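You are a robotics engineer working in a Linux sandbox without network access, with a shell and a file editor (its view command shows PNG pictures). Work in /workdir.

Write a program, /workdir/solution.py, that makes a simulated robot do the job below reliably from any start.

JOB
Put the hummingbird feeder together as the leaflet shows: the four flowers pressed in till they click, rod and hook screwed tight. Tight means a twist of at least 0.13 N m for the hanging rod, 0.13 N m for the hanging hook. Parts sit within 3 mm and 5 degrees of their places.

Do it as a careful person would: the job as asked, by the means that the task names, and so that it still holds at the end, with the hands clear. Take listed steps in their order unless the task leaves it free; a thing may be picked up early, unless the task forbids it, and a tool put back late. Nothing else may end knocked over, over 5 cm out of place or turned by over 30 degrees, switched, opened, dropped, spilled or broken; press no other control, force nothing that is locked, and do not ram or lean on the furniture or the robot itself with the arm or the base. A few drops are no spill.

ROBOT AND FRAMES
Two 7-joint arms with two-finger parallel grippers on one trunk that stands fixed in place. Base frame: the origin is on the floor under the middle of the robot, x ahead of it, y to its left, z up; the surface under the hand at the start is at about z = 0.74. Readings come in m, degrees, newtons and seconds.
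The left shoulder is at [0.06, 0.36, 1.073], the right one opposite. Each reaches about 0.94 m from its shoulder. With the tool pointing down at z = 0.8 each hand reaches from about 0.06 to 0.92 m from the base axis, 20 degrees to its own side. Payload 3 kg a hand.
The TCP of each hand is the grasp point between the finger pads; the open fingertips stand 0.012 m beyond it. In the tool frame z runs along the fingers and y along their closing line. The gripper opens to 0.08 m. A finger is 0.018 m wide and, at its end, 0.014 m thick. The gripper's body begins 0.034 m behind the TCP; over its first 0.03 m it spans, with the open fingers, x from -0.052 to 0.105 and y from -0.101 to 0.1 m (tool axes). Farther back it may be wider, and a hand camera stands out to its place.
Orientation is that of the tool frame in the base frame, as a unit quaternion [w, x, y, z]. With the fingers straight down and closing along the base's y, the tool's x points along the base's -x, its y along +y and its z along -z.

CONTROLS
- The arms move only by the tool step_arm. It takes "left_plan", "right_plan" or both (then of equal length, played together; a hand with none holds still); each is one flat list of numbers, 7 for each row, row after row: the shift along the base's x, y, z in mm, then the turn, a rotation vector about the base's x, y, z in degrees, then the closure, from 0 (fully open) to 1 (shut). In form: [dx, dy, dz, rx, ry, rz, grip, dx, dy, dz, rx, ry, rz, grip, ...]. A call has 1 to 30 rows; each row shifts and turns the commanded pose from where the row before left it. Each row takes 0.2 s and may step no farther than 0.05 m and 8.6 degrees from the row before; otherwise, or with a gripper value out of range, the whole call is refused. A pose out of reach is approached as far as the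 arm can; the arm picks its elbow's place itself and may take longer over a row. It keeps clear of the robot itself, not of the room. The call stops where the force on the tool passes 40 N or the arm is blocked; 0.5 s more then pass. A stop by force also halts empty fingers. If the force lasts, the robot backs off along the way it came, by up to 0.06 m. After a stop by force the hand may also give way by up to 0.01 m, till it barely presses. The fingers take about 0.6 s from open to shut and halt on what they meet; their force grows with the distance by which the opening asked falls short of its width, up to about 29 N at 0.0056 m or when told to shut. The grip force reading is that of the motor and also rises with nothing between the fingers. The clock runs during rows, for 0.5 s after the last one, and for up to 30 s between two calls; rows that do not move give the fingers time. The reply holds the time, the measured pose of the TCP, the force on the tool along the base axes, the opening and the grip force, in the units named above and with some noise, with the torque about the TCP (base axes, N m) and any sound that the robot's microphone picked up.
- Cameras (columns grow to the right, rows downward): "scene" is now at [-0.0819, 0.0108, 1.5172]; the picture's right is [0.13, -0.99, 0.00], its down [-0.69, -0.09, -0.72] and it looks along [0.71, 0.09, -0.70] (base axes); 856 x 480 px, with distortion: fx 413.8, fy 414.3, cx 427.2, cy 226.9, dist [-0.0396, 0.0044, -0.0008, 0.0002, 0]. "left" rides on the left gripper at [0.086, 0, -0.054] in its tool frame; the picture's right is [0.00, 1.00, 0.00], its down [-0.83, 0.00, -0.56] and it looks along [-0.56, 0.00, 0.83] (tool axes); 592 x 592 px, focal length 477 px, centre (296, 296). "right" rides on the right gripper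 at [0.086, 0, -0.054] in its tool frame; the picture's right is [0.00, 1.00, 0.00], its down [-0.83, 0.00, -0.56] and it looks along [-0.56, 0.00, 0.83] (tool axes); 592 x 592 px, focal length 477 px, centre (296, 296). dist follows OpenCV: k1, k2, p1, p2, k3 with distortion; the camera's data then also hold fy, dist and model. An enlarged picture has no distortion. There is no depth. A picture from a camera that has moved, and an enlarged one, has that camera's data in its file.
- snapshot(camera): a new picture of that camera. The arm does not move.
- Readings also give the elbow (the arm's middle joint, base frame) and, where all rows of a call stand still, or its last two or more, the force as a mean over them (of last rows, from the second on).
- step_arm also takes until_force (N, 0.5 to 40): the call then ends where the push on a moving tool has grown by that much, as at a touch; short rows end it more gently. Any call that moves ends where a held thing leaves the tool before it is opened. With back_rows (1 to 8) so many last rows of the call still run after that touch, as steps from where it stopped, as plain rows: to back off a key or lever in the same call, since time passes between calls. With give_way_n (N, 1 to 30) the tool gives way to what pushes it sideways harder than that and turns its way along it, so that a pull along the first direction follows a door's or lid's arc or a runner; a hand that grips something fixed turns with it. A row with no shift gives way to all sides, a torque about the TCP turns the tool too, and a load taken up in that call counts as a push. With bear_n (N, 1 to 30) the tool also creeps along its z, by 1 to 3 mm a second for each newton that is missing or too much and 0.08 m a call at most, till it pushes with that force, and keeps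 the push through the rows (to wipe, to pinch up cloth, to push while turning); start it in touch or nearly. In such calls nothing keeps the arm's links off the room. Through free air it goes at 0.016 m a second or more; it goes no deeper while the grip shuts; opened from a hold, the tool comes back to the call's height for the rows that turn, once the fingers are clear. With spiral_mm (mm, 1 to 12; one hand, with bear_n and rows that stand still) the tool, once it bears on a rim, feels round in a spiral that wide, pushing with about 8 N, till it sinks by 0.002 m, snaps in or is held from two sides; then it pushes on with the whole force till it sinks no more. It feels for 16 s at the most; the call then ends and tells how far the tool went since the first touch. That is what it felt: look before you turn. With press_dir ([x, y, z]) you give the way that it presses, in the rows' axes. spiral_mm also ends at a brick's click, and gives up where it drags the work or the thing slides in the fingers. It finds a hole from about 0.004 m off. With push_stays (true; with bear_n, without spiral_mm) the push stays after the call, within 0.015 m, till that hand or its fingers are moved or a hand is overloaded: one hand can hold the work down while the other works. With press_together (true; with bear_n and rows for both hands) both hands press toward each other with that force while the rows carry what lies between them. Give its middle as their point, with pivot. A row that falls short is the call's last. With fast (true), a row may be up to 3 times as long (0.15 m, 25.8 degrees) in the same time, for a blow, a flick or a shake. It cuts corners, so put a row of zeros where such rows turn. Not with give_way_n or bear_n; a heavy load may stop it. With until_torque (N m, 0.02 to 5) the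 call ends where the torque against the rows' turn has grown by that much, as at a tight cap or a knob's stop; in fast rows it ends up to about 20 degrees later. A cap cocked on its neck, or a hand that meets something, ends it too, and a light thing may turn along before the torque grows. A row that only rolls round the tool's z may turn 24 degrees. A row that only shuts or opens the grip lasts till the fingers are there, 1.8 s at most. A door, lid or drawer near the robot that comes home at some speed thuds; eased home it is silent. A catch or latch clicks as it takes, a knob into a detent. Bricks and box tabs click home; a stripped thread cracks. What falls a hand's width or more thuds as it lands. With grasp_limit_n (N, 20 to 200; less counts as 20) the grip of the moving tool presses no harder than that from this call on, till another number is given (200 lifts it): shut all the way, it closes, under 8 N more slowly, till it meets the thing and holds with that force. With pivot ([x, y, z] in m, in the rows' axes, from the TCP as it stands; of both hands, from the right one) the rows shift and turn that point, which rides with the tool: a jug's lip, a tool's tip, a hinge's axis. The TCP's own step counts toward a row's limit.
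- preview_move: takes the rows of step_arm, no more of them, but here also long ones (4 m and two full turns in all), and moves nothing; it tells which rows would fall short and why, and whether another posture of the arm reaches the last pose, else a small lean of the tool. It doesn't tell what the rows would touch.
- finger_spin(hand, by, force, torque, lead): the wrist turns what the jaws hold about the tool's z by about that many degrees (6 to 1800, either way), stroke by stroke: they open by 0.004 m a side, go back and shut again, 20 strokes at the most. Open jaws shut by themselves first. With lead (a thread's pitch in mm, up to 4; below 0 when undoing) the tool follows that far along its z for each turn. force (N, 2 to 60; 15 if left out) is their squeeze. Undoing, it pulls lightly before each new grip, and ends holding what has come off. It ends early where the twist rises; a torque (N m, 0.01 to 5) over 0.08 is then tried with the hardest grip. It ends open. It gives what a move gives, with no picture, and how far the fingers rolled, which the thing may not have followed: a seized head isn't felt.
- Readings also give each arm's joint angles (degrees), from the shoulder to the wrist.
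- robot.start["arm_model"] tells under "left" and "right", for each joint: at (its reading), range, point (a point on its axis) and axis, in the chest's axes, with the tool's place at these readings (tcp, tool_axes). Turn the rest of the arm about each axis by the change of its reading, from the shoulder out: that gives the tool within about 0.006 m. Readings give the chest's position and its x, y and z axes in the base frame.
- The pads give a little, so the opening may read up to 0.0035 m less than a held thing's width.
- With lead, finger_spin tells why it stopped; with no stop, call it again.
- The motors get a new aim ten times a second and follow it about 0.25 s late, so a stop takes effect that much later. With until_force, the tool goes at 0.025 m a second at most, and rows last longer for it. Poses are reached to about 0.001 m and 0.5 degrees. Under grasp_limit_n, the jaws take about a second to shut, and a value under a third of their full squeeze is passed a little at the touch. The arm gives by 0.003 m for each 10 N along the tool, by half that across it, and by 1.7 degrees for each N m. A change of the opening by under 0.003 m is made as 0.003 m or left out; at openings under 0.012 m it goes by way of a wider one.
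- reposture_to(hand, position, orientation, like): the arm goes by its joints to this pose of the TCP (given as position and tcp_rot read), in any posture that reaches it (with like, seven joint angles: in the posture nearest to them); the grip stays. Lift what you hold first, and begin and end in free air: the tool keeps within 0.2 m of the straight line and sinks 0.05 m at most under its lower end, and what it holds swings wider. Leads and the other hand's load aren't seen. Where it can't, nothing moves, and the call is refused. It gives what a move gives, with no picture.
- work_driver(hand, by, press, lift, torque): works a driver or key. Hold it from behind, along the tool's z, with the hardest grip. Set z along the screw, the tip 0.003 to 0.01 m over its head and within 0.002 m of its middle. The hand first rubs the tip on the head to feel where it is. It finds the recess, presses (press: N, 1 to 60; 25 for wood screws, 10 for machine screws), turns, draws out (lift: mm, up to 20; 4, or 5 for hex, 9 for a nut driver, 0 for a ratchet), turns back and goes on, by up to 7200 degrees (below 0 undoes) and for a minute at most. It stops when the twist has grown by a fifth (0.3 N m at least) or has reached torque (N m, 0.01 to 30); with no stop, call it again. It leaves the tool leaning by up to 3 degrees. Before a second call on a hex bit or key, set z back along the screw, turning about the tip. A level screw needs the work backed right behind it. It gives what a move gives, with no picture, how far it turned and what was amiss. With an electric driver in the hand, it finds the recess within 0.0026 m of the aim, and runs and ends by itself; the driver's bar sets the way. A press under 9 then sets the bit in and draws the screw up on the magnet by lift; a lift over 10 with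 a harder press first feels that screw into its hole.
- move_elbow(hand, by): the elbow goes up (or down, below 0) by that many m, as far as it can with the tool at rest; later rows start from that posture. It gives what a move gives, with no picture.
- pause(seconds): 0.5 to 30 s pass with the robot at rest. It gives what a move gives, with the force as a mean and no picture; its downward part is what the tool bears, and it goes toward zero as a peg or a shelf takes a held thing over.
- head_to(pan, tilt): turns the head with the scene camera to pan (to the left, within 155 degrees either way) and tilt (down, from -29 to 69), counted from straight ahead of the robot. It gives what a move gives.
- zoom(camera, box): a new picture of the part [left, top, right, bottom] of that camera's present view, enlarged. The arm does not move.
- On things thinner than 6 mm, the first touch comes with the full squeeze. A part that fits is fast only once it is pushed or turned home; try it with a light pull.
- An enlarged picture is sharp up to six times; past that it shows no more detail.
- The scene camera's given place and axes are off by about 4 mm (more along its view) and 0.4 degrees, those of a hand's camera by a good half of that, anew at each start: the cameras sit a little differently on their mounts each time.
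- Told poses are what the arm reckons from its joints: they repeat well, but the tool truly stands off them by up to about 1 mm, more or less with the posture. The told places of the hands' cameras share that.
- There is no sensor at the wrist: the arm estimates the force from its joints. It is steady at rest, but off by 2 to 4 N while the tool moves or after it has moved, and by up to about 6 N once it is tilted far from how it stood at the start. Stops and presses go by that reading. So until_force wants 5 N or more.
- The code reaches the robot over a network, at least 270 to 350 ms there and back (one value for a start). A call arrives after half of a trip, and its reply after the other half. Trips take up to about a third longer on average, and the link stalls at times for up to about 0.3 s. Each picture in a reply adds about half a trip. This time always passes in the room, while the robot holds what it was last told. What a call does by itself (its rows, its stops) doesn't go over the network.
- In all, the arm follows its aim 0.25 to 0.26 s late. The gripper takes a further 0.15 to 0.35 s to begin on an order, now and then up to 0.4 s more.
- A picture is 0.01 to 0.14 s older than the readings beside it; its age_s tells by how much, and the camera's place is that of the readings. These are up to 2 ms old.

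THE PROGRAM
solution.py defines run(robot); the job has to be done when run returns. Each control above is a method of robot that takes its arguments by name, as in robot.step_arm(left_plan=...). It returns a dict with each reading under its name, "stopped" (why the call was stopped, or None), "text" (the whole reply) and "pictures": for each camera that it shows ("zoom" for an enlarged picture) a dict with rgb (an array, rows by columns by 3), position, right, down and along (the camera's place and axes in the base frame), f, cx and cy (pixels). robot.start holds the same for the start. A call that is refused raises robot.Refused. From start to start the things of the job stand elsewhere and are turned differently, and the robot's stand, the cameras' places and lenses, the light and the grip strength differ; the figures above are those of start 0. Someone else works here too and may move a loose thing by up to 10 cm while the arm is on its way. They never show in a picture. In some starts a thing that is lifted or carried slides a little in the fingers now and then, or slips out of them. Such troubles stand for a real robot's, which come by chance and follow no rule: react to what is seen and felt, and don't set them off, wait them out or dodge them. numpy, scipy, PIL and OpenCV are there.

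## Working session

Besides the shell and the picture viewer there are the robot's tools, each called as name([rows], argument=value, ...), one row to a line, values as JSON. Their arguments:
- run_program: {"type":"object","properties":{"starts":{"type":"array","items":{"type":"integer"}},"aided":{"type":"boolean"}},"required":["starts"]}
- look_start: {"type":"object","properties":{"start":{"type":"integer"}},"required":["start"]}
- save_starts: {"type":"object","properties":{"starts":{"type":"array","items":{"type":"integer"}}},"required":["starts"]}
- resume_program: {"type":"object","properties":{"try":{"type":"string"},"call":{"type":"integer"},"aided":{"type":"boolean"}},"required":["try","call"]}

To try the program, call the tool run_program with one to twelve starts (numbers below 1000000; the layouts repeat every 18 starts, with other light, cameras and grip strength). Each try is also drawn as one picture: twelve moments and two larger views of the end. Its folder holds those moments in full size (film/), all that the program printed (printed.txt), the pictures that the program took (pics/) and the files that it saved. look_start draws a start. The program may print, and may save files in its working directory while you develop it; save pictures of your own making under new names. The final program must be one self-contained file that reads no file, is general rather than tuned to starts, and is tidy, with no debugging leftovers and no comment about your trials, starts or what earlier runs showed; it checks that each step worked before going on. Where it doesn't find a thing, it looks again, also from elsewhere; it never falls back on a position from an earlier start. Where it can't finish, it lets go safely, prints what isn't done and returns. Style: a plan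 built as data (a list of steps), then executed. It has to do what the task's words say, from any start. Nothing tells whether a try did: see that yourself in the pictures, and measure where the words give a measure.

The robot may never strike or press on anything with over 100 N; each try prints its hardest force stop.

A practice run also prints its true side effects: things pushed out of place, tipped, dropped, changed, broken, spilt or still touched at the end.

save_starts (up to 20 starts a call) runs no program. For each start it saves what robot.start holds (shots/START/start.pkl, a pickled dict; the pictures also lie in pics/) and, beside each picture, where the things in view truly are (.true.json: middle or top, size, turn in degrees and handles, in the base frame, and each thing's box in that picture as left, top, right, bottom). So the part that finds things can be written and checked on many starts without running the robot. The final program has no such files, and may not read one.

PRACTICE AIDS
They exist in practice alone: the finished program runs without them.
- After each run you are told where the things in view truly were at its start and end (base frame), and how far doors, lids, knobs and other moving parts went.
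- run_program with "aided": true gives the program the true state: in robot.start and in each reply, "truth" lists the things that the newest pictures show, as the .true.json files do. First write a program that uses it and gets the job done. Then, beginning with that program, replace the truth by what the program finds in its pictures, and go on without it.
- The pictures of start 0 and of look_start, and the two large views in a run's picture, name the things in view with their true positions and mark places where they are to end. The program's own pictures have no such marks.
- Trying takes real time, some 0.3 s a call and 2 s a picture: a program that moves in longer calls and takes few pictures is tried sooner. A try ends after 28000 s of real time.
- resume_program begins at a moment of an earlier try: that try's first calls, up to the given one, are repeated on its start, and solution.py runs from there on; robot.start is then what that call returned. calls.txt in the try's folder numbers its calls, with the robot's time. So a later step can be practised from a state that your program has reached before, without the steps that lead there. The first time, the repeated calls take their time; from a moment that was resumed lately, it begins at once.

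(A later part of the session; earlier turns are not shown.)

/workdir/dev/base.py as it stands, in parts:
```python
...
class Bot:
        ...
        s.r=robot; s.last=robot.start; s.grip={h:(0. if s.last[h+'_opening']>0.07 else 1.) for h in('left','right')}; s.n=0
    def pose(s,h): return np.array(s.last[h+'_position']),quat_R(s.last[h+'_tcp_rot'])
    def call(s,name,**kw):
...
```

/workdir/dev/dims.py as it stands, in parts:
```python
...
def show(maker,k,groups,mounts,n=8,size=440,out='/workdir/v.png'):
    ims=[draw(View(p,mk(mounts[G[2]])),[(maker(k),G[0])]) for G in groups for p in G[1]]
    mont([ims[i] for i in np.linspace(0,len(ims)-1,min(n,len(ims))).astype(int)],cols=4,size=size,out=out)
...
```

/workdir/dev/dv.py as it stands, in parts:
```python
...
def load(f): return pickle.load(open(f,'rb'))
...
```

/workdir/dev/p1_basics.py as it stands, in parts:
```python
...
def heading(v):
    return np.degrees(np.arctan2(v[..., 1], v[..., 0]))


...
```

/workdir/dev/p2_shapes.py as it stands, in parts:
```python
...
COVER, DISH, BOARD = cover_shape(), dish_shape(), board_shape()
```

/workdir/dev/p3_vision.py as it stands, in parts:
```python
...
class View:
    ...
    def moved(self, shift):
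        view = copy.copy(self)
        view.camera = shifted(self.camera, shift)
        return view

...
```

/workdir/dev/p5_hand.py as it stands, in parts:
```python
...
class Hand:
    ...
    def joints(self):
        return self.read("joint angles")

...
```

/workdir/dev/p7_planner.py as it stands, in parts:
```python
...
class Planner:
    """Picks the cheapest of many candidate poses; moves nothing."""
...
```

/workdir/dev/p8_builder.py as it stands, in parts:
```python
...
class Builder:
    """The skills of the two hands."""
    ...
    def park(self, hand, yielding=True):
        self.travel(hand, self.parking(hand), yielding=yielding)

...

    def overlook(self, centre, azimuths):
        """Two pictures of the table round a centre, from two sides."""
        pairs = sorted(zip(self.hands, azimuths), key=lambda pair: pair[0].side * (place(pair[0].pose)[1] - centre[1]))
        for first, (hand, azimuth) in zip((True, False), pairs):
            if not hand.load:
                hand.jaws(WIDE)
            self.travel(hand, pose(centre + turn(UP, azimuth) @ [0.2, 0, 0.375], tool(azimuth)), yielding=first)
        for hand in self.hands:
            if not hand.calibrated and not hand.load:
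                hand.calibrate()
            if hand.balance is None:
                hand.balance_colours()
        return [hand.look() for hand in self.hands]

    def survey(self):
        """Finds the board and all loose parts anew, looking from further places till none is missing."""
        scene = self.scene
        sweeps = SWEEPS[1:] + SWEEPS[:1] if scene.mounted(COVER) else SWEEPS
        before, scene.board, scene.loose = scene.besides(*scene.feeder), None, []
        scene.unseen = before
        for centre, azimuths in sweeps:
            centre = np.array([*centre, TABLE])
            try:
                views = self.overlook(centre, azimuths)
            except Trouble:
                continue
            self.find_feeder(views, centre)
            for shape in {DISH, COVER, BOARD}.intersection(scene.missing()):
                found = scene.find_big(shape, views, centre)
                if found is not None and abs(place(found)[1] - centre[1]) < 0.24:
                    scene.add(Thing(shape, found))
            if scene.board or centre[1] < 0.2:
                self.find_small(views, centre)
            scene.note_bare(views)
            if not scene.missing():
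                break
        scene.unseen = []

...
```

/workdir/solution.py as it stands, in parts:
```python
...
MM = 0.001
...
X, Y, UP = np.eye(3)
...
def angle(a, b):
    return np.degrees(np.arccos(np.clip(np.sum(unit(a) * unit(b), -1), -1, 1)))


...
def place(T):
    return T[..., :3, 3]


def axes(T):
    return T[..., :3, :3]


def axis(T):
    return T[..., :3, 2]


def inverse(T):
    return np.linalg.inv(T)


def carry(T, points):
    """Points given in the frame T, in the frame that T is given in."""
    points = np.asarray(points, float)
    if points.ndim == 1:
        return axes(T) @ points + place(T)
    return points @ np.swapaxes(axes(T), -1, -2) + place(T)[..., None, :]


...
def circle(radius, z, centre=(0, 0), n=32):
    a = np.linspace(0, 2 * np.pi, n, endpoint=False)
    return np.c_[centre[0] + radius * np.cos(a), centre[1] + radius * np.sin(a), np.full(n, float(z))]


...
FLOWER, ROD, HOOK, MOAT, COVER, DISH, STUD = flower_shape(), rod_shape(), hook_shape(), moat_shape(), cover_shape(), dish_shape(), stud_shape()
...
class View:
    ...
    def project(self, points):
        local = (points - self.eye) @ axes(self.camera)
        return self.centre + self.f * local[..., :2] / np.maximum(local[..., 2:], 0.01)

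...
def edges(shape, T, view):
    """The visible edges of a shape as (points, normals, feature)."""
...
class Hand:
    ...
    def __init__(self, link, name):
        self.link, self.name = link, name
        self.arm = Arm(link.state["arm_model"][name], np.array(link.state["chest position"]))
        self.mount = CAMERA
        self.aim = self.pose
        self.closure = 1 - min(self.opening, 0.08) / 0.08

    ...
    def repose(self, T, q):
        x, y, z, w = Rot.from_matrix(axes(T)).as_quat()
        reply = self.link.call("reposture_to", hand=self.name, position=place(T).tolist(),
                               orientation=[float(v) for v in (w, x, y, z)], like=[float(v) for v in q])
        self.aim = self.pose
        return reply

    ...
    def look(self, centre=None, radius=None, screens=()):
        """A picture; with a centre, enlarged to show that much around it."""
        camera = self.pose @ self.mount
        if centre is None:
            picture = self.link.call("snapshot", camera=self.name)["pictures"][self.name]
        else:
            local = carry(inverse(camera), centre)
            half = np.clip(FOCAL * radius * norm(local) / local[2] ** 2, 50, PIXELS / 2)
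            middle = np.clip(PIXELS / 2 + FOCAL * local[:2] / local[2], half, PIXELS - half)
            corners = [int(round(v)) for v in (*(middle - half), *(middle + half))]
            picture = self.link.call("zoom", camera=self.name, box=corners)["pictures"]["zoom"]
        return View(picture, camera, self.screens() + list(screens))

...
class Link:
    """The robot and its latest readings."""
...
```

```bash
cd /workdir/dev; cat > x_log.py <<'E'


# ================================================================ development only
import pickle, traceback, functools, os
np.set_printoptions(precision=4,suppress=True,linewidth=200)
G=dict(n=0,depth=0,B=None,k=0)
def now(): return f"[{G['n']:4d} {float(G['B'].link.state['clock']) if G['B'] else 0:6.1f}]"
def say(*a): print(now(),' '*G['depth']+' '.join(str(x) for x in a),flush=True)
def mm(v): return np.round(np.asarray(v)/MM,1).tolist()
def desc(T): return f"{mm(place(T))} t{angle(axis(T),UP):.1f} h{heading(axes(T)@X):.0f}"
_call=Link.call
def call(self,control,**kw):
    try: r=_call(self,control,**kw)
    except Refusal as e: say('REFUSED',str(e)[:200]); raise
    G['n']+=1
    extra=[l for l in r['text'].split('\n') if l and not l.startswith(('left','right','chest','head ','clock','picture','The picture'))]
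    if (r['stopped'] or any('heard' in l for l in extra)) :
        h='left' if 'left_plan' in kw or kw.get('hand')=='left' else 'right'
        say('  ~',control,h,{k:v for k,v in kw.items() if 'plan' not in k and k not in('like','position','orientation','hand')},' | '.join(extra)[:170],'F',r.get(h+'_force'),'at',mm(r.get(h+'_position')))
    return r
Link.call=call
def overlay(name,views,items):
    ims=[]
    for view in views:
        im=(255*(np.clip(view.rgb[:,:,::-1],0,255)/255.)**0.8).astype(np.uint8).copy()
        for shape,T in items:
            for pts,n,ft in edges(shape,T,view):
                for u in view.project(pts): cv2.circle(im,tuple(np.round(u*16).astype(int)),12,(255,255,0),-1,cv2.LINE_AA,4)
        ims.append(cv2.resize(im,(592,592)))
    cv2.imwrite(f"v{G['n']:04d}_{name}.jpg",np.hstack(ims))
def dump(name,**kw):
    def lite(v):
        v=copy.copy(v); v.features={}; v.rgb=cv2.imencode('.png',np.clip(v.rgb*.8,0,255).astype(np.uint8))[1]; return v.__dict__
    kw['views']=[[lite(v) for v in vs] for vs in kw['views']]
    pickle.dump(kw,open(f"d{G['n']:04d}_{name}.pkl",'wb'))
def traced(cls,name,show=None):
    f=getattr(cls,name)
    @functools.wraps(f)
    def g(self,*a,**k):
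        tag=' '.join(x.name if isinstance(x,(Hand,Shape)) else x.shape.name if isinstance(x,Thing) else '' for x in a).strip()
        if show is None: say(name,tag)
        G['depth']+=1
        try: r=f(self,*a,**k)
        finally: G['depth']-=1
        if show: say(name,tag,'->',show(r,self,*a))
        return r
    setattr(cls,name,g)
for n in 'survey hand_over put_down recover park start_thread come_over run_down tighten'.split(): traced(Builder,n)
traced(Builder,'find_feeder',lambda r,s,*a:(r,s.scene.feeder and desc(s.scene.feeder[-1].pose)))
traced(Builder,'overlook',lambda r,s,c,az:(c[:2],[h.calibrated for h in s.hands]))
traced(Builder,'stroke',lambda r,s,h,p,d:f"{d:.0f} spin {r} part {desc(p.pose)} q7 {h.joints[6]:.0f} az {h.azimuth:.0f}")
traced(Builder,'travel',lambda r,s,h,*a:f"{mm(place(h.pose))} t{angle(axis(h.pose),-UP):.0f} az{h.azimuth:.0f} q{h.joints.round().astype(int).tolist()}")
traced(Builder,'insert',lambda r,s,st:f"load {desc(r[0].load.pose)} seat {desc(r[1].pose)}")
traced(Hand,'take',lambda r,s,*a:f"{s.opening/MM:.1f}")
traced(Hand,'twist',lambda r,s:f"{r:.3f}")
traced(Scene,'add',lambda r,s,t:desc(t.pose))
traced(Planner,'pickup',lambda w,s,*a:w and f"{w.hand.name} {w.use} hold{HOLDS[w.thing.shape].index(w.hold)} cost {w.cost:.1f} {desc(w.thing.pose)}")
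traced(Planner,'meeting',lambda w,s,*a:w and f"cost {w.cost:.1f}")
traced(Planner,'leaning',lambda w,s,*a:w and f"cost {w.cost:.1f}")
traced(Planner,'lookout',lambda w,s,*a:w and f"cost {w.cost:.1f}")
_best=best_fit
def best_fit(shape,starts,views,*how,**o):
    f=_best(shape,starts,views,*how,**o); G['last']=(shape,starts,views,how,o,f); return f
_sight=Builder.sight
def sight(self,hand,thing,doubt,starts=None):
    before=thing.pose
    try: _sight(self,hand,thing,doubt,starts)
    finally:
        shape,st,views,how,o,f=G['last']; d=inverse(hand.pose)
        say('sight',hand.name,shape.name,f'{f.score:.2f} moved(tool)',mm(carry(d@f.pose,shape.middle)-carry(d@before,shape.middle)),f'{angle(axis(before),axis(f.pose)):.1f}deg',desc(f.pose))
        overlay('sight_'+shape.name,views,[(shape,f.pose)])
        dump('sight',views=[views],shape=shape.name,starts=st,doubt=doubt,pose=f.pose,hand=hand.pose)
Builder.sight=sight
_compare=Builder.compare
def compare(self,hand,part,base):
    p0,b0=part.pose,base.pose
    fits=_compare(self,hand,part,base)
    say('compare',part.shape.name,f'{fits[0].score:.2f} {fits[1].score:.2f} part',desc(fits[0].pose),'by',mm(place(fits[0].pose)-place(p0)),'base',desc(fits[1].pose),'by',mm(place(fits[1].pose)-place(b0)))
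    overlay('compare_'+part.shape.name,fits[1].views,[(base.shape,fits[1].pose),(part.shape,fits[0].pose)])
    dump('compare',views=[f.views for f in fits],shapes=[part.shape.name,base.shape.name],starts=[p0,b0],poses=[f.pose for f in fits],hand=hand.pose)
    return fits
Builder.compare=compare
SHAPES={s.name:s for s in (FLOWER,ROD,HOOK,MOAT,COVER,DISH,BOARD)}
class Pk(pickle.Pickler):
    def persistent_id(s,o):
        if isinstance(o,Shape): return ('shape',o.name)
        if isinstance(o,Hold): return next(('hold',k.name,v.index(o)) for k,v in HOLDS.items() if o in v)
        if isinstance(o,Link): return ('link',)
        if isinstance(o,type) and o.__name__ in ('Thing','Scene','Hand','Arm'): return ('class',o.__name__)
class Un(pickle.Unpickler):
    def persistent_load(s,p): return SHAPES[p[1]] if p[0]=='shape' else HOLDS[SHAPES[p[1]]][p[2]] if p[0]=='hold' else s.link if p[0]=='link' else globals()[p[1]]
def truths(B,names):
    if 'truth' not in B.link.state: return
    B.link.call('snapshot',camera='scene'); B.link.call('pause',seconds=.5)
    for t in B.link.state['truth']:
        if any(n in t['name'] for n in names): say('   TRUTH',t['name'],mm(t['centre']),'yaw',t.get('yaw'),'tilt',t.get('tilt'))
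_carry=carry_out
def carry_out(B,step):
    G['B']=B; k=[s is step for s in PLAN].index(True)
    if k<RESUME[1]: return True
    Pk(open(f'state{k}.pkl','wb')).dump((B.scene,B.hands,B.link.state['arm_model'],G['n']))
    say('=====',k,step.text)
    try: ok=_carry(B,step)
    except Exception:
        traceback.print_exc(file=__import__('sys').stdout); raise SystemExit
    truths(B,[step.shape.name,'dish'])
    if k>=STOP: raise SystemExit
    return ok
RESUME=(None,0); STOP=99
_run=run
def run(robot):
    try:
        if not RESUME[0]: return _run(robot)
        link=Link(robot); u=Un(open(f'{RESUME[0]}/state{RESUME[1]}.pkl','rb')); u.link=link
        B=Builder.__new__(Builder); B.link=link; B.scene,B.hands,link.state['arm_model'],G['n']=u.load(); G['B']=B
        B.planner=Planner(B.scene,B.hands); B.other=B.planner.other; link.call('pause',seconds=.5)
        for step in PLAN:
            if not carry_out(B,step): break
        for hand in B.hands: B.park(hand)
    except SystemExit: pass
E
cat > mk.sh <<'E'
#!/bin/bash
# mk.sh [extra python line]: solution.py with logging;  mk.sh final: the plain program
cd /workdir
if [ "$1" = final ]; then cat dev/p[1-8]_*.py | sed -e :a -e '/^\n*$/{$d;N;ba' -e '}' > solution.py
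else cat dev/p[1-8]_*.py dev/x_log.py > solution.py; echo "$1" >> solution.py; fi
python3 -m py_compile solution.py
E
./mk.sh; cd ..; python3 - <<'E'
import pickle
d=pickle.load(open('shots/1/start.pkl','rb')); print(d.keys()); print(d['text'][:1500] if 'text' in d else '')
E
grep -h "heard" runs/*/printed.txt | head -5
```

```text
dict_keys(['stopped', 'text', 'clock', 'left_position', 'left_tcp_rot', 'left_force', 'left_wrist_torque', 'left_opening', 'left_finger_force', 'left_joint angles', 'left_elbow', 'right_position', 'right_tcp_rot', 'right_force', 'right_wrist_torque', 'right_opening', 'right_finger_force', 'right_joint angles', 'right_elbow', 'chest position', 'chest axes', 'head pan, tilt', 'pictures', 'arm_model'])
clock: 0.0
left_position: [0.63, 0.2744, 1.072]
left_tcp_rot: [0.0, 0.0, 1.0, 0.0]
left_force: [-0.1, 0.0, -0.1]
left_wrist_torque: [0.03, -0.02, 0.02]
left_opening: 0.08
left_finger_force: 0.1
left_joint angles: [5.9, 4.9, 2.7, 112.3, -0.2, 62.8, 8.7]
left_elbow: [0.1681, 0.345, 1.381]
right_position: [0.6024, -0.2678, 1.077]
right_tcp_rot: [0.0, 0.0, 1.0, 0.0]
right_force: [-0.1, 0.0, 0.1]
right_wrist_torque: [0.0, 0.0, 0.0]
right_opening: 0.08
right_finger_force: 0.2
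right_joint angles: [5.5, 0.2, 4.1, 117.4, 0.0, 62.4, 9.7]
right_elbow: [0.142, -0.3461, 1.3891]
chest position: [0.0001, -0.0002, 1.0729]
chest axes: [[1.0, 0.0, 0.0], [0.0, 1.0, 0.0], [0.0, 0.0, 1.0]]
head pan, tilt: [7.5, 44.0]
lift clock: 45.2 | position: [0.6563, 0.334, 0.8515] | force: [-0.1, 0.4, -2.4] | wrist_torque: [-0.16, 0.33, -0.03] | opening: 0.0 | finger_force: 32.9 | heard: thud | stopped in row 5 (left hand): the held thing left the tool; the commanded pose is now the measured one
tip -0.0083 clock: 132.3 | position: [0.5688, 0.0702, 0.7962] | force: [-2.2, -3.6, 13.9] | wrist_torque: [-0.02, 0.17, 0.06] | opening: 0.0143 | finger_force: 43.1 | heard: snap
```

run_program(starts=[1,7,15,4], aided=true)

```text
start 1: the program ran to its end; ended at 1540 s after 891 calls; force stops 0; side effects: none; picture: runs/027_start1/film.png
truly, at the start (base frame, m): nectar dish middle [0.787, 0.116, 0.772], turned -88.0 degrees; feeder cover middle [0.655, 0.334, 0.752], turned -101.0 degrees; ant moat middle [0.767, -0.073, 0.76], turned -90.0 degrees; feeder flower middle [0.678, 0.029, 0.753], turned 14.0 degrees; feeder flower middle [0.638, -0.12, 0.751], turned 171.0 degrees; feeder flower middle [0.827, -0.26, 0.751], turned 171.0 degrees; feeder flower middle [0.641, -0.163, 0.751], turned -82.0 degrees; hanging rod middle [0.767, -0.135, 0.812], turned -90.0 degrees; hanging hook middle [0.671, -0.219, 0.778], turned -43.0 degrees; feeder parts board middle [0.735, -0.135, 0.753], turned -90.0 degrees
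truly, at the end (base frame, m): feeder cover middle [0.51, 0.115, 0.78], turned 108.0 degrees; ant moat middle [0.767, -0.073, 0.76], turned -90.0 degrees; feeder flower middle [0.527, 0.065, 0.781], turned 63.0 degrees; feeder flower middle [0.461, 0.098, 0.781], turned 133.0 degrees; feeder flower middle [0.56, 0.131, 0.781], turned -118.0 degrees; feeder flower middle [0.494, 0.164, 0.781], turned -132.0 degrees; hanging rod middle [0.51, 0.115, 0.856], turned 47.0 degrees; hanging hook middle [0.671, -0.219, 0.778], turned -43.0 degrees
4, -0.6, -0.6] 0.8deg [511.9, 114.8, 791.8] t0.4 h151
[ 843 1458.6]  stroke right rod -> 135 spin -45.0 part [511.9, 114.8, 791.8] t0.0 h151 q7 -139 az 16
[ 843 1458.6] tighten right rod
[ 845 1463.5]   take rod -> 19.5
[ 849 1472.2]   sight right rod 0.68 moved(tool) [-1.2, -0.4, 0.1] 0.6deg [512.0, 116.0, 791.4] t0.3 h-107
[ 850 1472.2]  stroke right rod -> 256 spin 16.0 part [512.0, 116.0, 791.4] t0.0 h-107 q7 -67 az -60
[ 852 1476.5]  leaning right -> None
screw the rod on: the second hand finds no place to hold the feeder
[ 852 1476.5] recover 
[ 854 1480.0] survey 
[ 856 1483.2]   travel right -> [601.5, -253.4, 1115.2] t0 az-130 q[13, -1, -2, 113, 0, 68, -39]
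[ 857 1486.6]   travel left -> [601.2, 53.6, 1115.1] t0 az130 q[21, 12, 9, 97, -2, 72, -19]
[ 859 1486.6]  overlook  -> (array([ 0.73, -0.1 ]), [True, True])
[ 859 1486.6]  find_feeder  -> (True, '[510.6, 115.5, 791.4] t0.0 h-108')
[ 859 1486.6]  add board -> [732.6, -134.9, 740.0] t0.0 h-90
[ 861 1486.6]  add hook -> [670.4, -218.5, 745.8] t0.2 h-43
[ 865 1486.6]  add moat -> [766.2, -72.0, 746.7] t0.4 h1
[ 865 1486.6] come_over rod
[ 865 1486.6]  park left
[ 866 1497.4]   travel left -> [450.2, 449.2, 1020.2] t0 az-180 q[-9, -22, -4, 150, -2, 52, -11]
[ 868 1501.6]  travel right -> [510.6, 116.2, 938.5] t0 az-33 q[38, 27, 10, 101, -6, 52, -97]
[ 869 1501.6]  sight right rod 0.88 moved(tool) [0.7, -0.9, 0.1] 0.2deg [511.5, 115.8, 791.3] t0.2 h-107
[ 871 1506.1] run_down right rod
[ 872 1507.6]   take rod -> 19.5
[ 876 1514.9]   sight right rod 0.53 moved(tool) [-1.4, 0.1, -0.3] 0.6deg [510.7, 115.1, 791.6] t0.4 h116
[ 877 1514.9]  stroke right rod -> 135 spin 44.0 part [510.7, 115.1, 791.6] t0.0 h116 q7 -136 az 12
[ 877 1514.9] tighten right rod
[ 879 1519.1]   take rod -> 19.5
[ 883 1527.9]   sight right rod 0.59 moved(tool) [-1.7, 0.1, 0.0] 1.0deg [510.2, 115.3, 791.3] t0.1 h-137
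[ 884 1527.9]  stroke right rod -> 252 spin 18.5 part [510.2, 115.3, 791.3] t0.0 h-137 q7 -68 az -60
[ 886 1532.2]  leaning right -> None
screw the rod on: the second hand finds no place to hold the feeder
[ 886 1532.2] recover 
[ 890 1537.3]    TRUTH hanging rod [510.0, 115.0, 856.0] yaw 47.0 tilt 0
Not done: screw the rod on; slip the ant moat onto the rod; screw the hook on
[ 890 1537.3] park left
[ 890 1537.3]  travel left -> [450.4, 449.4, 1020.1] t0 az-180 q[-9, -22, -4, 150, -2, 52, -12]
[ 890 1537.3] park right
[ 891 1539.9]  travel right -> [449.9, -451.0, 1019.9] t0 az180 q[-10, -22, -4, 150, -2, 52, -12]

start 7: the program ran to its end; ended at 2592 s after 1549 calls; force stops 7, the hardest at 52 N; side effects: none; picture: runs/027_start7/film.png
truly, at the start (base frame, m): nectar dish middle [0.778, 0.176, 0.772], turned -106.0 degrees; feeder cover middle [0.647, 0.431, 0.752], turned 160.0 degrees; ant moat middle [0.861, -0.125, 0.752], turned -158.0 degrees; feeder flower middle [0.763, 0.042, 0.751], turned -81.0 degrees; feeder flower middle [0.64, -0.04, 0.751], turned -123.0 degrees; feeder flower middle [0.835, -0.194, 0.751], turned -91.0 degrees; feeder flower middle [0.732, -0.21, 0.751], turned 61.0 degrees; hanging rod middle [0.767, -0.085, 0.812], turned -90.0 degrees; hanging hook middle [0.64, -0.173, 0.754], turned 114.0 degrees
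truly, at the end (base frame, m): feeder cover middle [0.487, 0.151, 0.78], turned -36.0 degrees; ant moat middle [0.861, -0.125, 0.752], turned -158.0 degrees; feeder flower middle [0.456, 0.109, 0.781], turned -19.0 degrees; feeder flower middle [0.445, 0.182, 0.781], turned 139.0 degrees; feeder flower middle [0.529, 0.12, 0.781], turned 139.0 degrees; feeder flower middle [0.518, 0.193, 0.781], turned 37.0 degrees; hanging rod middle [0.487, 0.151, 0.856], turned -160.0 degrees; hanging hook middle [0.64, -0.173, 0.754], turned 114.0 degrees
151.3, 793.4] t0.0 h-71 q7 -131 az 19
[1488 2487.7]   take rod -> 19.6
[1492 2495.8]   sight right rod 0.63 moved(tool) [-0.8, -0.1, -0.5] 0.5deg [489.4, 151.1, 793.3] t0.5 h64
[1493 2495.8]  stroke right rod -> 225 spin 0.0 part [489.4, 151.1, 793.3] t0.0 h64 q7 -90 az -26
[1495 2500.1]   take rod -> 19.9
[1499 2507.2]   sight right rod 0.64 moved(tool) [-0.8, -0.1, -0.6] 0.7deg [489.9, 150.8, 793.6] t0.4 h-71
[1500 2507.2]  stroke right rod -> 135 spin 1.0 part [489.9, 150.8, 793.6] t0.0 h-71 q7 -130 az 19
[1502 2511.5]   take rod -> 19.9
[1506 2519.7]   sight right rod 0.74 moved(tool) [-0.4, 0.1, 0.1] 0.4deg [488.7, 150.9, 793.2] t0.5 h64
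[1507 2519.7]  stroke right rod -> 225 spin 0.0 part [488.7, 150.9, 793.2] t0.0 h64 q7 -88 az -26
[1509 2524.1]   take rod -> 19.6
[1513 2531.1]   sight right rod 0.67 moved(tool) [-0.6, -0.3, -0.9] 1.1deg [488.7, 150.6, 793.7] t0.7 h-70
[1514 2531.1]  stroke right rod -> 135 spin 0.5 part [488.7, 150.6, 793.7] t0.0 h-70 q7 -129 az 19
[1516 2535.4]   take rod -> 19.9
[1520 2543.5]   sight right rod 0.66 moved(tool) [-0.3, 0.0, -0.2] 0.4deg [488.0, 150.2, 793.2] t0.4 h65
[1521 2543.5]  stroke right rod -> 225 spin -3.0 part [488.0, 150.2, 793.2] t0.0 h65 q7 -88 az -26
[1523 2547.8]   take rod -> 19.9
[1527 2554.9]   sight right rod 0.58 moved(tool) [-0.5, -0.4, -0.5] 1.0deg [488.0, 149.6, 793.5] t0.6 h-70
[1528 2554.9]  stroke right rod -> 135 spin -1.5 part [488.0, 149.6, 793.5] t0.0 h-70 q7 -129 az 19
[1530 2559.1]   take rod -> 19.5
[1534 2567.3]   sight right rod 0.70 moved(tool) [-0.5, 0.0, 0.0] 0.3deg [487.2, 150.7, 792.7] t0.4 h64
[1535 2567.3]  stroke right rod -> 225 spin -20.5 part [487.2, 150.7, 792.7] t0.0 h64 q7 -88 az -26
[1535 2567.3] tighten right rod
[1537 2571.5]   take rod -> 19.5
[1541 2579.7]   sight right rod 0.73 moved(tool) [-1.3, -0.2, 0.2] 0.6deg [487.2, 151.9, 792.3] t0.4 h-149
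[1542 2579.7]  stroke right rod -> 214 spin -34.5 part [487.2, 151.9, 792.3] t0.0 h-149 q7 -57 az -60
[1544 2583.5]  leaning right -> None
screw the rod on: the second hand finds no place to hold the feeder
[1544 2583.5] recover 
[1548 2588.5]    TRUTH hanging rod [487.0, 151.0, 856.0] yaw -160.0 tilt 0
Not done: screw the rod on; slip the ant moat onto the rod; screw the hook on
[1548 2588.5] park left
[1548 2588.5]  travel left -> [450.5, 449.2, 1020.0] t0 az180 q[-8, -22, -4, 150, -2, 52, -12]
[1548 2588.5] park right
[1549 2591.8]  travel right -> [450.5, -449.4, 1019.8] t0 az-180 q[-11, -22, -2, 150, -1, 52, -12]

start 15: the program ran to its end; ended at 526 s after 344 calls; force stops 0; side effects: none; picture: runs/027_start15/film.png
truly, at the start (base frame, m): nectar dish middle [0.816, 0.179, 0.772], turned -90.0 degrees; feeder cover middle [0.674, 0.412, 0.752], turned -98.0 degrees; ant moat middle [0.767, -0.023, 0.76], turned -90.0 degrees; feeder flower middle [0.696, -0.059, 0.762], turned -65.0 degrees; feeder flower middle [0.831, -0.176, 0.751], turned 164.0 degrees; feeder flower middle [0.636, -0.146, 0.751], turned -30.0 degrees; feeder flower middle [0.717, -0.243, 0.751], turned -79.0 degrees; hanging rod middle [0.767, -0.085, 0.812], turned -90.0 degrees; hanging hook middle [0.767, -0.153, 0.778], turned -90.0 degrees; feeder parts board middle [0.735, -0.085, 0.753], turned -90.0 degrees
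truly, at the end (base frame, m): nectar dish middle [0.563, 0.182, 0.772], turned -171.0 degrees; feeder cover middle [0.563, 0.182, 0.78], turned -75.0 degrees; ant moat middle [0.767, -0.023, 0.76], turned -90.0 degrees; feeder flower middle [0.696, -0.059, 0.762], turned -65.0 degrees; feeder flower middle [0.831, -0.176, 0.751], turned 164.0 degrees; feeder flower middle [0.636, -0.146, 0.751], turned -30.0 degrees; feeder flower middle [0.717, -0.243, 0.751], turned -79.0 degrees; hanging rod middle [0.767, -0.085, 0.812], turned -90.0 degrees; hanging hook middle [0.767, -0.153, 0.778], turned -90.0 degrees
 461.5]  add moat -> [767.8, -22.2, 747.1] t0.3 h-86
[ 321  480.1]   travel left -> [492.2, 232.8, 1114.9] t0 az130 q[12, -19, 4, 132, 1, 67, -35]
[ 322  481.9]   travel right -> [490.7, -73.1, 1115.0] t0 az-130 q[22, -7, 11, 120, 1, 67, -17]
[ 324  481.9]  overlook  -> (array([0.62, 0.08]), [True, True])
[ 324  481.9]  find_feeder  -> (False, '[564.7, 179.7, 740.1] t0.0 h0')
[ 325  487.6]   travel right -> [645.0, -416.2, 1115.1] t0 az-100 q[3, 5, -8, 105, 1, 70, -86]
[ 326  490.7]   travel left -> [506.8, -119.8, 1115.0] t0 az150 q[38, 18, 11, 88, -4, 74, 19]
[ 328  490.7]  overlook  -> (array([ 0.68, -0.22]), [True, True])
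[ 328  490.7]  find_feeder  -> (False, '[564.7, 179.7, 740.1] t0.0 h0')
[ 329  496.7]   travel left -> [655.5, 280.4, 1115.2] t0 az115 q[8, 8, -1, 102, 0, 70, -58]
[ 330  500.2]   travel right -> [559.0, 16.4, 1114.7] t0 az-155 q[30, 12, 8, 96, -2, 72, 13]
[ 332  500.2]  overlook  -> (array([0.74, 0.1 ]), [True, True])
[ 332  500.2]  find_feeder  -> (False, '[564.7, 179.7, 740.1] t0.0 h0')
[ 333  504.7]   travel right -> [459.0, -164.4, 1114.7] t0 az-155 q[19, -20, 7, 133, 2, 67, -1]
[ 334  507.0]   travel left -> [556.3, 101.9, 1114.7] t0 az115 q[19, 0, 9, 112, 0, 68, -37]
[ 336  507.0]  overlook  -> (array([ 0.64, -0.08]), [True, True])
[ 336  507.0]  find_feeder  -> (False, '[564.7, 179.7, 740.1] t0.0 h0')
[ 337  512.0]   travel left -> [575.8, 500.7, 1114.8] t0 az115 q[-2, -4, -12, 117, -1, 67, -79]
[ 338  515.3]   travel right -> [479.0, 236.2, 1115.0] t0 az-155 q[48, 36, 11, 61, -6, 84, 33]
[ 340  515.3]  overlook  -> (array([0.66, 0.32]), [True, True])
[ 340  515.3]  find_feeder  -> (False, '[564.7, 179.7, 740.1] t0.0 h0')
[ 340  515.3]  pickup  -> None
put the cover on the dish: no cover is in sight and within reach
[ 340  515.3] recover 
[ 342  519.6]    TRUTH nectar dish [563.0, 182.0, 772.0] yaw -171.0 tilt 0
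[ 342  519.6]    TRUTH feeder cover [563.0, 182.0, 780.0] yaw -75.0 tilt 0
Not done: put the cover on the dish; press in flower 1; press in flower 2; press in flower 3; press in flower 4; screw the rod on; slip the ant moat onto the rod; screw the hook on
[ 342  519.6] park left
[ 342  519.6]   park right
[ 343  523.4]    travel right -> [449.4, -449.8, 1019.9] t0 az180 q[-10, -22, -3, 150, -2, 52, -12]
[ 344  526.0]  travel left -> [450.4, 449.1, 1020.5] t0 az-180 q[-8, -22, -4, 150, -2, 52, -11]
[ 344  526.0] park right
[ 344  526.0]  travel right -> [449.5, -449.5, 1019.9] t0 az180 q[-10, -22, -3, 150, -2, 52, -12]

start 4: the program ran to its end; ended at 488 s after 340 calls; force stops 0; side effects: none; picture: runs/027_start4/film.png
truly, at the start (base frame, m): nectar dish middle [0.76, 0.075, 0.772], turned 5.0 degrees; feeder cover middle [0.664, 0.35, 0.752], turned -50.0 degrees; ant moat middle [0.858, -0.061, 0.752], turned -67.0 degrees; feeder flower middle [0.642, -0.017, 0.751], turned 129.0 degrees; feeder flower middle [0.727, -0.061, 0.759], turned -154.0 degrees; feeder flower middle [0.637, -0.108, 0.751], turned 112.0 degrees; feeder flower middle [0.672, -0.186, 0.759], turned -118.0 degrees; hanging rod middle [0.767, -0.135, 0.812], turned -90.0 degrees; hanging hook middle [0.776, -0.23, 0.759], turned -78.0 degrees; feeder parts board middle [0.735, -0.135, 0.753], turned -90.0 degrees
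truly, at the end (base frame, m): nectar dish middle [0.554, 0.137, 0.772], turned -127.0 degrees; feeder cover middle [0.555, 0.136, 0.78], turned -105.0 degrees; ant moat middle [0.858, -0.061, 0.752], turned -67.0 degrees; feeder flower middle [0.642, -0.017, 0.751], turned 129.0 degrees; feeder flower middle [0.727, -0.061, 0.759], turned -154.0 degrees; feeder flower middle [0.637, -0.108, 0.751], turned 112.0 degrees; feeder flower middle [0.672, -0.186, 0.759], turned -118.0 degrees; hanging rod middle [0.767, -0.135, 0.812], turned -90.0 degrees; hanging hook middle [0.776, -0.23, 0.759], turned -78.0 degrees
6  428.0]  add moat -> [858.0, -60.4, 738.2] t0.4 h-82
[ 317  443.9]   travel left -> [491.6, 233.7, 1115.1] t0 az130 q[13, -19, 3, 132, 1, 67, -35]
[ 318  446.2]   travel right -> [492.3, -74.0, 1115.5] t0 az-130 q[22, -7, 11, 120, 1, 67, -18]
[ 320  446.2]  overlook  -> (array([0.62, 0.08]), [True, True])
[ 320  446.2]  find_feeder  -> (False, '[554.2, 140.0, 739.9] t0.0 h1')
[ 321  451.8]   travel right -> [645.5, -416.3, 1115.2] t0 az-100 q[2, 5, -8, 105, 1, 69, -86]
[ 322  454.1]   travel left -> [506.9, -120.2, 1115.1] t0 az150 q[38, 18, 11, 88, -4, 74, 19]
[ 324  454.1]  overlook  -> (array([ 0.68, -0.22]), [True, True])
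[ 324  454.1]  find_feeder  -> (False, '[554.2, 140.0, 739.9] t0.0 h1')
[ 325  459.0]   travel left -> [655.5, 281.5, 1114.9] t0 az115 q[8, 8, 0, 102, 0, 70, -58]
[ 326  463.1]   travel right -> [559.0, 15.1, 1115.2] t0 az-155 q[29, 12, 8, 97, -2, 71, 13]
[ 328  463.1]  overlook  -> (array([0.74, 0.1 ]), [True, True])
[ 328  463.1]  find_feeder  -> (False, '[554.2, 140.0, 739.9] t0.0 h1')
[ 329  468.1]   travel right -> [458.6, -164.4, 1115.0] t0 az-155 q[19, -20, 7, 133, 2, 67, -1]
[ 330  469.8]   travel left -> [555.0, 100.1, 1114.9] t0 az115 q[19, 0, 9, 112, 0, 68, -37]
[ 332  469.8]  overlook  -> (array([ 0.64, -0.08]), [True, True])
[ 332  469.8]  find_feeder  -> (False, '[554.2, 140.0, 739.9] t0.0 h1')
[ 333  474.6]   travel left -> [576.1, 500.3, 1115.2] t0 az115 q[-3, -4, -12, 117, -1, 67, -80]
[ 334  477.8]   travel right -> [479.3, 236.1, 1114.7] t0 az-155 q[48, 36, 11, 61, -7, 84, 33]
[ 336  477.8]  overlook  -> (array([0.66, 0.32]), [True, True])
[ 336  477.8]  find_feeder  -> (False, '[554.2, 140.0, 739.9] t0.0 h1')
[ 336  477.8]  pickup  -> None
put the cover on the dish: no cover is in sight and within reach
[ 336  477.8] recover 
[ 338  481.6]    TRUTH nectar dish [554.0, 137.0, 772.0] yaw -127.0 tilt 0
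[ 338  481.6]    TRUTH feeder cover [555.0, 136.0, 780.0] yaw -105.0 tilt 0
Not done: put the cover on the dish; press in flower 1; press in flower 2; press in flower 3; press in flower 4; screw the rod on; slip the ant moat onto the rod; screw the hook on
[ 338  481.6] park left
[ 338  481.6]   park right
[ 339  485.3]    travel right -> [450.3, -450.0, 1020.2] t0 az180 q[-9, -22, -4, 150, -2, 52, -12]
[ 340  487.9]  travel left -> [450.4, 449.2, 1019.9] t0 az-180 q[-9, -22, -4, 150, -2, 52, -11]
[ 340  487.9] park right
[ 340  487.9]  travel right -> [450.1, -449.9, 1020.2] t0 az180 q[-9, -22, -4, 150, -2, 52, -12]
```

```bash
cd /workdir; cut -c1-210 runs/027_start1/printed.txt | grep -v "travel" | head -150
```

```text
[   2    0.0] ===== 0 set the dish out
[   2    0.0] survey 
[   8    6.5]  overlook  -> (array([0.73, 0.28]), [True, True])
[   8    6.5]  find_feeder  -> (False, [])
[   8    6.5]  add cover -> [653.8, 334.4, 740.0] t0.0 h79
[   8    6.5]  add dish -> [784.6, 117.6, 740.0] t0.0 h0
[  12   15.9]  overlook  -> (array([ 0.73, -0.1 ]), [True, True])
[  12   15.9]  find_feeder  -> (False, [])
[  12   15.9]  add board -> [732.7, -134.7, 740.0] t0.0 h-90
[  14   15.9]  add rod -> [766.4, -134.4, 746.3] t0.1 h-6
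[  16   15.9]  add flower -> [636.6, -119.7, 741.2] t0.6 h81
[  18   15.9]  add flower -> [825.2, -258.9, 740.5] t1.0 h-99
[  20   15.9]  add hook -> [670.7, -218.8, 746.1] t0.2 h-43
[  22   15.9]  add flower -> [675.2, 39.2, 758.4] t122.2 h34
[  24   15.9]  add flower -> [634.5, -168.6, 741.0] t42.4 h65
[  28   15.9]  add moat -> [766.6, -72.4, 746.5] t0.4 h-121
[  28   15.9] pickup  -> left mount hold0 cost 1.9 [784.6, 117.6, 740.0] t0.0 h0
[  31   37.3] sight left dish 0.89 moved(tool) [-0.6, -2.6, -0.1] 0.2deg [786.9, 116.1, 740.1] t0.2 h1
[  35   44.9] take dish -> 13.3
[  40   56.8]   ~ step_arm left {'until_force': 6} stopped in row 2 (left hand): the force on the tool changed by as much as was asked; the commanded pose now lies on the row's line, as far along as the tool go
[  43   59.8] sight left dish 0.87 moved(tool) [0.6, 0.3, 0.1] 0.0deg [552.3, 140.6, 739.9] t0.0 h1
[  45   62.4]    TRUTH nectar dish [552.0, 140.0, 772.0] yaw 136.0 tilt 0
Done: set the dish out
[  45   62.4] ===== 1 put the cover on the dish
[  45   62.4]  pickup  -> left mount hold0 cost 1.3 [653.8, 334.4, 740.0] t0.0 h79
[  50   70.1]  sight left cover 0.95 moved(tool) [-1.6, -0.8, 0.0] 0.1deg [655.3, 333.7, 739.4] t0.1 h79
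[  54   78.4]  take cover -> 28.2
[  56   81.1]  sight left cover 0.96 moved(tool) [0.2, -0.2, 0.1] 0.3deg [655.6, 334.2, 789.3] t0.1 h79
[  57   84.0]     ~ step_arm left {} heard: thud | stopped in row 4 (left hand): the held thing left the tool; the commanded pose is now the measured one F [-1.1, 0.7, -1.6] at [654.7, 334.2, 934.1]
put the cover on the dish: the cover slipped out of the left hand
[  57   84.0] recover 
[  57   84.0] survey 
[  62   91.1]  overlook  -> (array([0.73, 0.28]), [True, True])
[  62   91.1]  find_feeder  -> (True, '[551.5, 140.3, 739.9] t0.0 h-1')
[  62   91.1]  add cover -> [652.3, 333.1, 740.0] t0.0 h76
[  66   99.2]  overlook  -> (array([ 0.73, -0.1 ]), [True, True])
[  66   99.2]  find_feeder  -> (True, '[551.2, 139.7, 739.9] t0.0 h-1')
[  66   99.2]  add board -> [732.4, -135.1, 740.0] t0.0 h-90
[  68   99.2]  add rod -> [766.2, -134.7, 746.1] t0.2 h3
[  70   99.2]  add flower -> [636.5, -120.0, 741.2] t0.5 h81
[  72   99.2]  add flower -> [825.0, -259.3, 740.2] t0.9 h21
[  74   99.2]  add hook -> [670.6, -219.1, 745.8] t0.3 h-43
[  76   99.2]  add flower -> [675.1, 38.7, 758.3] t122.2 h123
[  78   99.2]  add flower -> [634.4, -168.9, 741.0] t42.4 h65
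[  82   99.2]  add moat -> [766.5, -72.7, 746.1] t0.5 h-120
[  82   99.2]  pickup  -> left mount hold0 cost 1.3 [652.3, 333.1, 740.0] t0.0 h76
[  85  119.0]  sight left cover 0.96 moved(tool) [-0.9, -0.1, -0.2] 0.4deg [653.2, 333.0, 739.8] t0.4 h75
[  89  127.2]  take cover -> 27.9
[  91  129.9]  sight left cover 0.95 moved(tool) [-0.5, -0.1, 0.5] 0.5deg [653.7, 333.1, 789.1] t0.1 h75
[  92  132.8]     ~ step_arm left {} heard: thud | stopped in row 4 (left hand): the held thing left the tool; the commanded pose is now the measured one F [0.6, -0.5, -1.2] at [653.4, 333.2, 926.1]
put the cover on the dish: the cover slipped out of the left hand
[  92  132.8] recover 
[  92  132.8] survey 
[  97  139.8]  overlook  -> (array([0.73, 0.28]), [True, True])
[  97  139.8]  find_feeder  -> (True, '[551.8, 140.8, 739.9] t0.0 h0')
[  97  139.8]  add cover -> [648.8, 336.4, 740.0] t0.0 h71
[ 101  147.3]  overlook  -> (array([ 0.73, -0.1 ]), [True, True])
[ 101  147.3]  find_feeder  -> (True, '[551.0, 140.8, 739.9] t0.0 h-2')
[ 101  147.3]  add board -> [732.3, -134.2, 740.0] t0.0 h-90
[ 103  147.3]  add rod -> [766.4, -133.6, 745.8] t0.1 h-2
[ 105  147.3]  add flower -> [636.5, -118.9, 740.6] t0.7 h21
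[ 107  147.3]  add flower -> [825.4, -258.2, 739.9] t1.1 h21
[ 109  147.3]  add hook -> [670.8, -218.1, 745.3] t0.2 h-43
[ 111  147.3]  add flower -> [675.0, 39.9, 758.1] t122.3 h123
[ 113  147.3]  add flower -> [634.6, -167.9, 740.1] t42.2 h65
[ 117  147.3]  add moat -> [766.5, -71.6, 746.2] t0.4 h-117
[ 117  147.3]  pickup  -> left mount hold0 cost 1.3 [648.8, 336.4, 740.0] t0.0 h71
[ 120  167.0]  sight left cover 0.96 moved(tool) [-0.9, -0.4, 0.1] 0.3deg [649.5, 335.9, 739.6] t0.3 h71
[ 124  175.9]  take cover -> 28.2
[ 126  178.6]  sight left cover 0.95 moved(tool) [-0.1, -0.0, -0.0] 0.4deg [650.1, 336.1, 789.2] t0.2 h71
[ 129  186.4]  lookout left -> cost 3.7
[ 132  189.4]  compare cover 0.78 0.49 part [550.5, 141.2, 803.3] t0.2 h13 by [-0.0, -0.0, 0.0] base [553.3, 137.3, 739.6] t0.1 h-2 by [2.3, -3.5, -0.3]
[ 136  193.9]  compare cover 0.79 0.50 part [553.6, 137.3, 803.0] t0.2 h13 by [0.0, -0.0, 0.0] base [553.4, 137.1, 739.4] t0.0 h-1 by [0.3, -0.7, -0.5]
[ 139  200.1]    ~ step_arm left {'until_force': 6} stopped in row 2 (left hand): the force on the tool changed by as much as was asked; the commanded pose now lies on the row's line, as far along as the tool g
[ 140  202.1]    ~ step_arm left {'until_force': 6} stopped in row 3 (left hand): the force on the tool changed by as much as was asked; the commanded pose now lies on the row's line, as far along as the tool g
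[ 140  202.1] insert  -> load [554.1, 136.7, 769.3] t0.4 h13 seat [553.5, 137.4, 767.9] t0.0 h13
[ 144  205.4] compare cover 0.66 0.10 part [553.9, 137.0, 767.5] t0.1 h13 by [0.5, -0.4, -0.4] base [552.8, 136.8, 739.4] t0.1 h-2 by [-0.7, -0.6, -0.5]
[ 146  208.9]    TRUTH nectar dish [554.0, 137.0, 772.0] yaw 136.0 tilt 0
[ 146  208.9]    TRUTH feeder cover [554.0, 137.0, 780.0] yaw -174.0 tilt 0
Done: put the cover on the dish
[ 146  208.9] ===== 2 press in flower 1
[ 146  208.9]  pickup  -> right mount hold0 cost 1.6 [825.4, -258.2, 739.9] t1.1 h21
[ 151  219.9]  sight right flower 0.95 moved(tool) [-1.8, -1.8, -0.1] 0.6deg [826.8, -260.1, 740.1] t0.6 h22
[ 155  227.4]  take flower -> 14.6
[ 157  230.1]  sight right flower 0.95 moved(tool) [-0.8, -0.2, 0.7] 0.6deg [827.5, -261.3, 789.4] t0.0 h22
[ 157  230.1]   park left
[ 161  241.5]  lookout right -> cost 2.9
[ 165  247.5]  compare flower 0.65 0.66 part [540.8, 188.5, 792.9] t1.1 h132 by [-0.2, -0.0, 0.2] base [554.2, 137.8, 767.6] t0.2 h13 by [1.9, 0.3, -0.3]
[ 168  253.6]    ~ step_arm right {'until_force': 6} stopped in row 1 (right hand): the force on the tool changed by as much as was asked; the commanded pose now lies on the row's line, as far along as the tool
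[ 169  254.9]    ~ step_arm right {'until_force': 6} stopped in row 1 (right hand): the force on the tool changed by as much as was asked; the commanded pose now lies on the row's line, as far along as the tool
[ 172  256.4]  compare flower 0.67 0.65 part [543.0, 188.2, 792.3] t0.7 h132 by [0.2, -0.1, 0.1] base [553.6, 138.0, 767.5] t0.2 h12 by [-0.4, 0.1, -0.4]
[ 175  262.6]    ~ step_arm right {'until_force': 6} stopped in row 1 (right hand): the force on the tool changed by as much as was asked; the commanded pose now lies on the row's line, as far along as the tool
[ 176  264.0]    ~ step_arm right {'until_force': 6} stopped in row 1 (right hand): the force on the tool changed by as much as was asked; the commanded pose now lies on the row's line, as far along as the tool
[ 179  265.5]  compare flower 0.66 0.68 part [541.2, 188.6, 791.8] t0.9 h132 by [-0.4, 0.2, 0.1] base [553.3, 138.1, 767.5] t0.1 h9 by [-0.1, -0.1, -0.4]
[ 183  270.0]  compare flower 0.66 0.91 part [545.5, 189.0, 792.0] t0.6 h131 by [0.5, -0.9, 0.6] base [553.7, 137.0, 767.6] t0.0 h6 by [0.7, -1.7, -0.3]
[ 187  274.4]  compare flower 0.67 0.89 part [548.2, 189.4, 792.0] t0.2 h128 by [-0.0, -0.1, 0.0] base [553.7, 137.2, 767.7] t0.1 h5 by [0.2, -0.1, -0.2]
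[ 190  280.8]    ~ step_arm right {'until_force': 6} stopped in row 3 (right hand): the force on the tool changed by as much as was asked; the commanded pose now lies on the row's line, as far along as the tool
[ 190  280.8] insert  -> load [551.0, 189.1, 770.5] t0.2 h128 seat [548.7, 189.0, 769.8] t0.0 h128
[ 191  283.0]   ~ step_arm right {'until_force': 18} heard: snap | stopped in row 7 (right hand): the force on the tool changed by as much as was asked; the commanded pose now lies on the row's line, as far alo
[ 195  288.1]    TRUTH nectar dish [554.0, 138.0, 772.0] yaw 135.0 tilt 0
[ 195  288.1]    TRUTH feeder flower [678.0, 29.0, 753.0] yaw 14.0 tilt 122
[ 195  288.1]    TRUTH feeder flower [638.0, -120.0, 751.0] yaw 171.0 tilt 0
[ 195  288.1]    TRUTH feeder flower [550.0, 189.0, 781.0] yaw -43.0 tilt 0
[ 195  288.1]    TRUTH feeder flower [641.0, -163.0, 751.0] yaw -82.0 tilt 42
Done: press in flower 1
[ 195  288.1] ===== 3 press in flower 2
[ 195  288.1]  pickup  -> right mount hold0 cost 1.3 [636.5, -118.9, 740.6] t0.7 h21
[ 199  295.3]  sight right flower 0.94 moved(tool) [-1.0, -0.8, -0.3] 0.3deg [637.4, -119.9, 740.7] t0.5 h21
[ 203  303.2]  take flower -> 14.6
[ 205  305.9]  sight right flower 0.95 moved(tool) [-1.1, 0.0, 1.0] 0.5deg [638.0, -120.6, 789.4] t1.0 h21
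[ 208  312.4]  lookout right -> cost 3.2
[ 211  314.5]  compare flower 0.74 0.82 part [558.2, 84.6, 792.7] t0.8 h119 by [-0.0, -0.6, 0.4] base [553.6, 137.2, 767.9] t0.2 h4 by [-0.1, -0.1, -0.0]
[ 214  320.8]    ~ step_arm right {'until_force': 6} stopped in row 3 (right hand): the force on the tool changed by as much as was asked; the commanded pose now lies on the row's line, as far along as the tool
[ 214  320.8] insert  -> load [557.4, 85.7, 770.5] t0.1 h119 seat [557.0, 85.4, 769.8] t0.0 h119
[ 215  322.8]   ~ step_arm right {'until_force': 18} heard: snap | stopped in row 5 (right hand): the force on the tool changed by as much as was asked; the commanded pose now lies on the row's line, as far alo
[ 219  328.2]    TRUTH nectar dish [554.0, 138.0, 772.0] yaw 135.0 tilt 0
[ 219  328.2]    TRUTH feeder flower [678.0, 29.0, 753.0] yaw 14.0 tilt 122
[ 219  328.2]    TRUTH feeder flower [557.0, 86.0, 781.0] yaw -152.0 tilt 0
[ 219  328.2]    TRUTH feeder flower [551.0, 190.0, 781.0] yaw -43.0 tilt 0
[ 219  328.2]    TRUTH feeder flower [641.0, -163.0, 751.0] yaw -82.0 tilt 42
Done: press in flower 2
[ 219  328.2] ===== 4 press in flower 3
[ 219  328.2]   meeting left flower -> cost 2.3
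[ 219  328.2]   meeting right flower -> cost 1.7
[ 219  328.2]   meeting left flower -> cost 1.9
[ 219  328.2]   meeting left flower -> cost 1.9
[ 219  328.2]   meeting right flower -> cost 2.5
[ 219  328.2]   meeting right flower -> cost 2.2
[ 219  328.2]  pickup  -> right pass hold1 cost 5.3 [675.0, 39.9, 758.1] t122.3 h123
[ 224  339.4]  sight right flower 0.75 moved(tool) [1.5, -1.7, -0.5] 0.9deg [676.9, 38.6, 758.9] t123.2 h122
[ 228  347.0]  take flower -> 7.1
[ 230  349.7]  sight right flower 0.82 moved(tool) [0.3, -0.2, 0.0] 1.6deg [677.2, 38.1, 808.6] t121.7 h127
[ 230  349.7]  hand_over right
[ 230  349.7]   meeting right flower -> cost 1.7
[ 236  364.7]   sight right flower 0.79 moved(tool) [-0.2, 0.0, -0.1] 1.9deg [631.6, -149.4, 900.0] t68.1 h75
[ 237  364.7]   sight left flower 0.94 moved(tool) [-0.8, -0.7, 0.7] 2.3deg [632.6, -150.4, 900.6] t70.4 h87
[ 241  373.3]   take flower -> 14.6
[ 246  383.5]  lookout left -> cost 3.1
[ 250  390.1]  compare flower 0.92 0.79 part [605.8, 141.2, 792.5] t1.4 h49 by [0.1, 0.1, 0.3] base [554.6, 138.0, 767.9] t0.1 h4 by [1.1, 0.8, -0.0]
[ 253  396.6] insert  -> load [607.1, 141.0, 769.9] t0.1 h49 seat [606.6, 141.4, 769.8] t0.0 h49
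[ 254  398.9]   ~ step_arm left {'until_force': 18} heard: snap | stopped in row 6 (left hand): the force on the tool changed by as much as was asked; the commanded pose now lies on the row's line, as far along
[ 258  403.8]    TRUTH nectar dish [554.0, 138.0, 772.0] yaw 135.0 tilt 0
[ 258  403.8]    TRUTH feeder flower [606.0, 141.0, 781.0] yaw 139.0 tilt 0
[ 258  403.8]    TRUTH feeder flower [558.0, 86.0, 781.0] yaw -152.0 tilt 0
[ 258  403.8]    TRUTH feeder flower [551.0, 190.0, 781.0] yaw -43.0 tilt 0
[ 258  403.8]    TRUTH feeder flower [641.0, -163.0, 751.0] yaw -82.0 tilt 42
Done: press in flower 3
[ 258  403.8] ===== 5 press in flower 4
[ 258  403.8]  pickup  -> left mount hold0 cost 5.4 [634.6, -167.9, 740.1] t42.2 h65
[ 258  403.8]   park right
```

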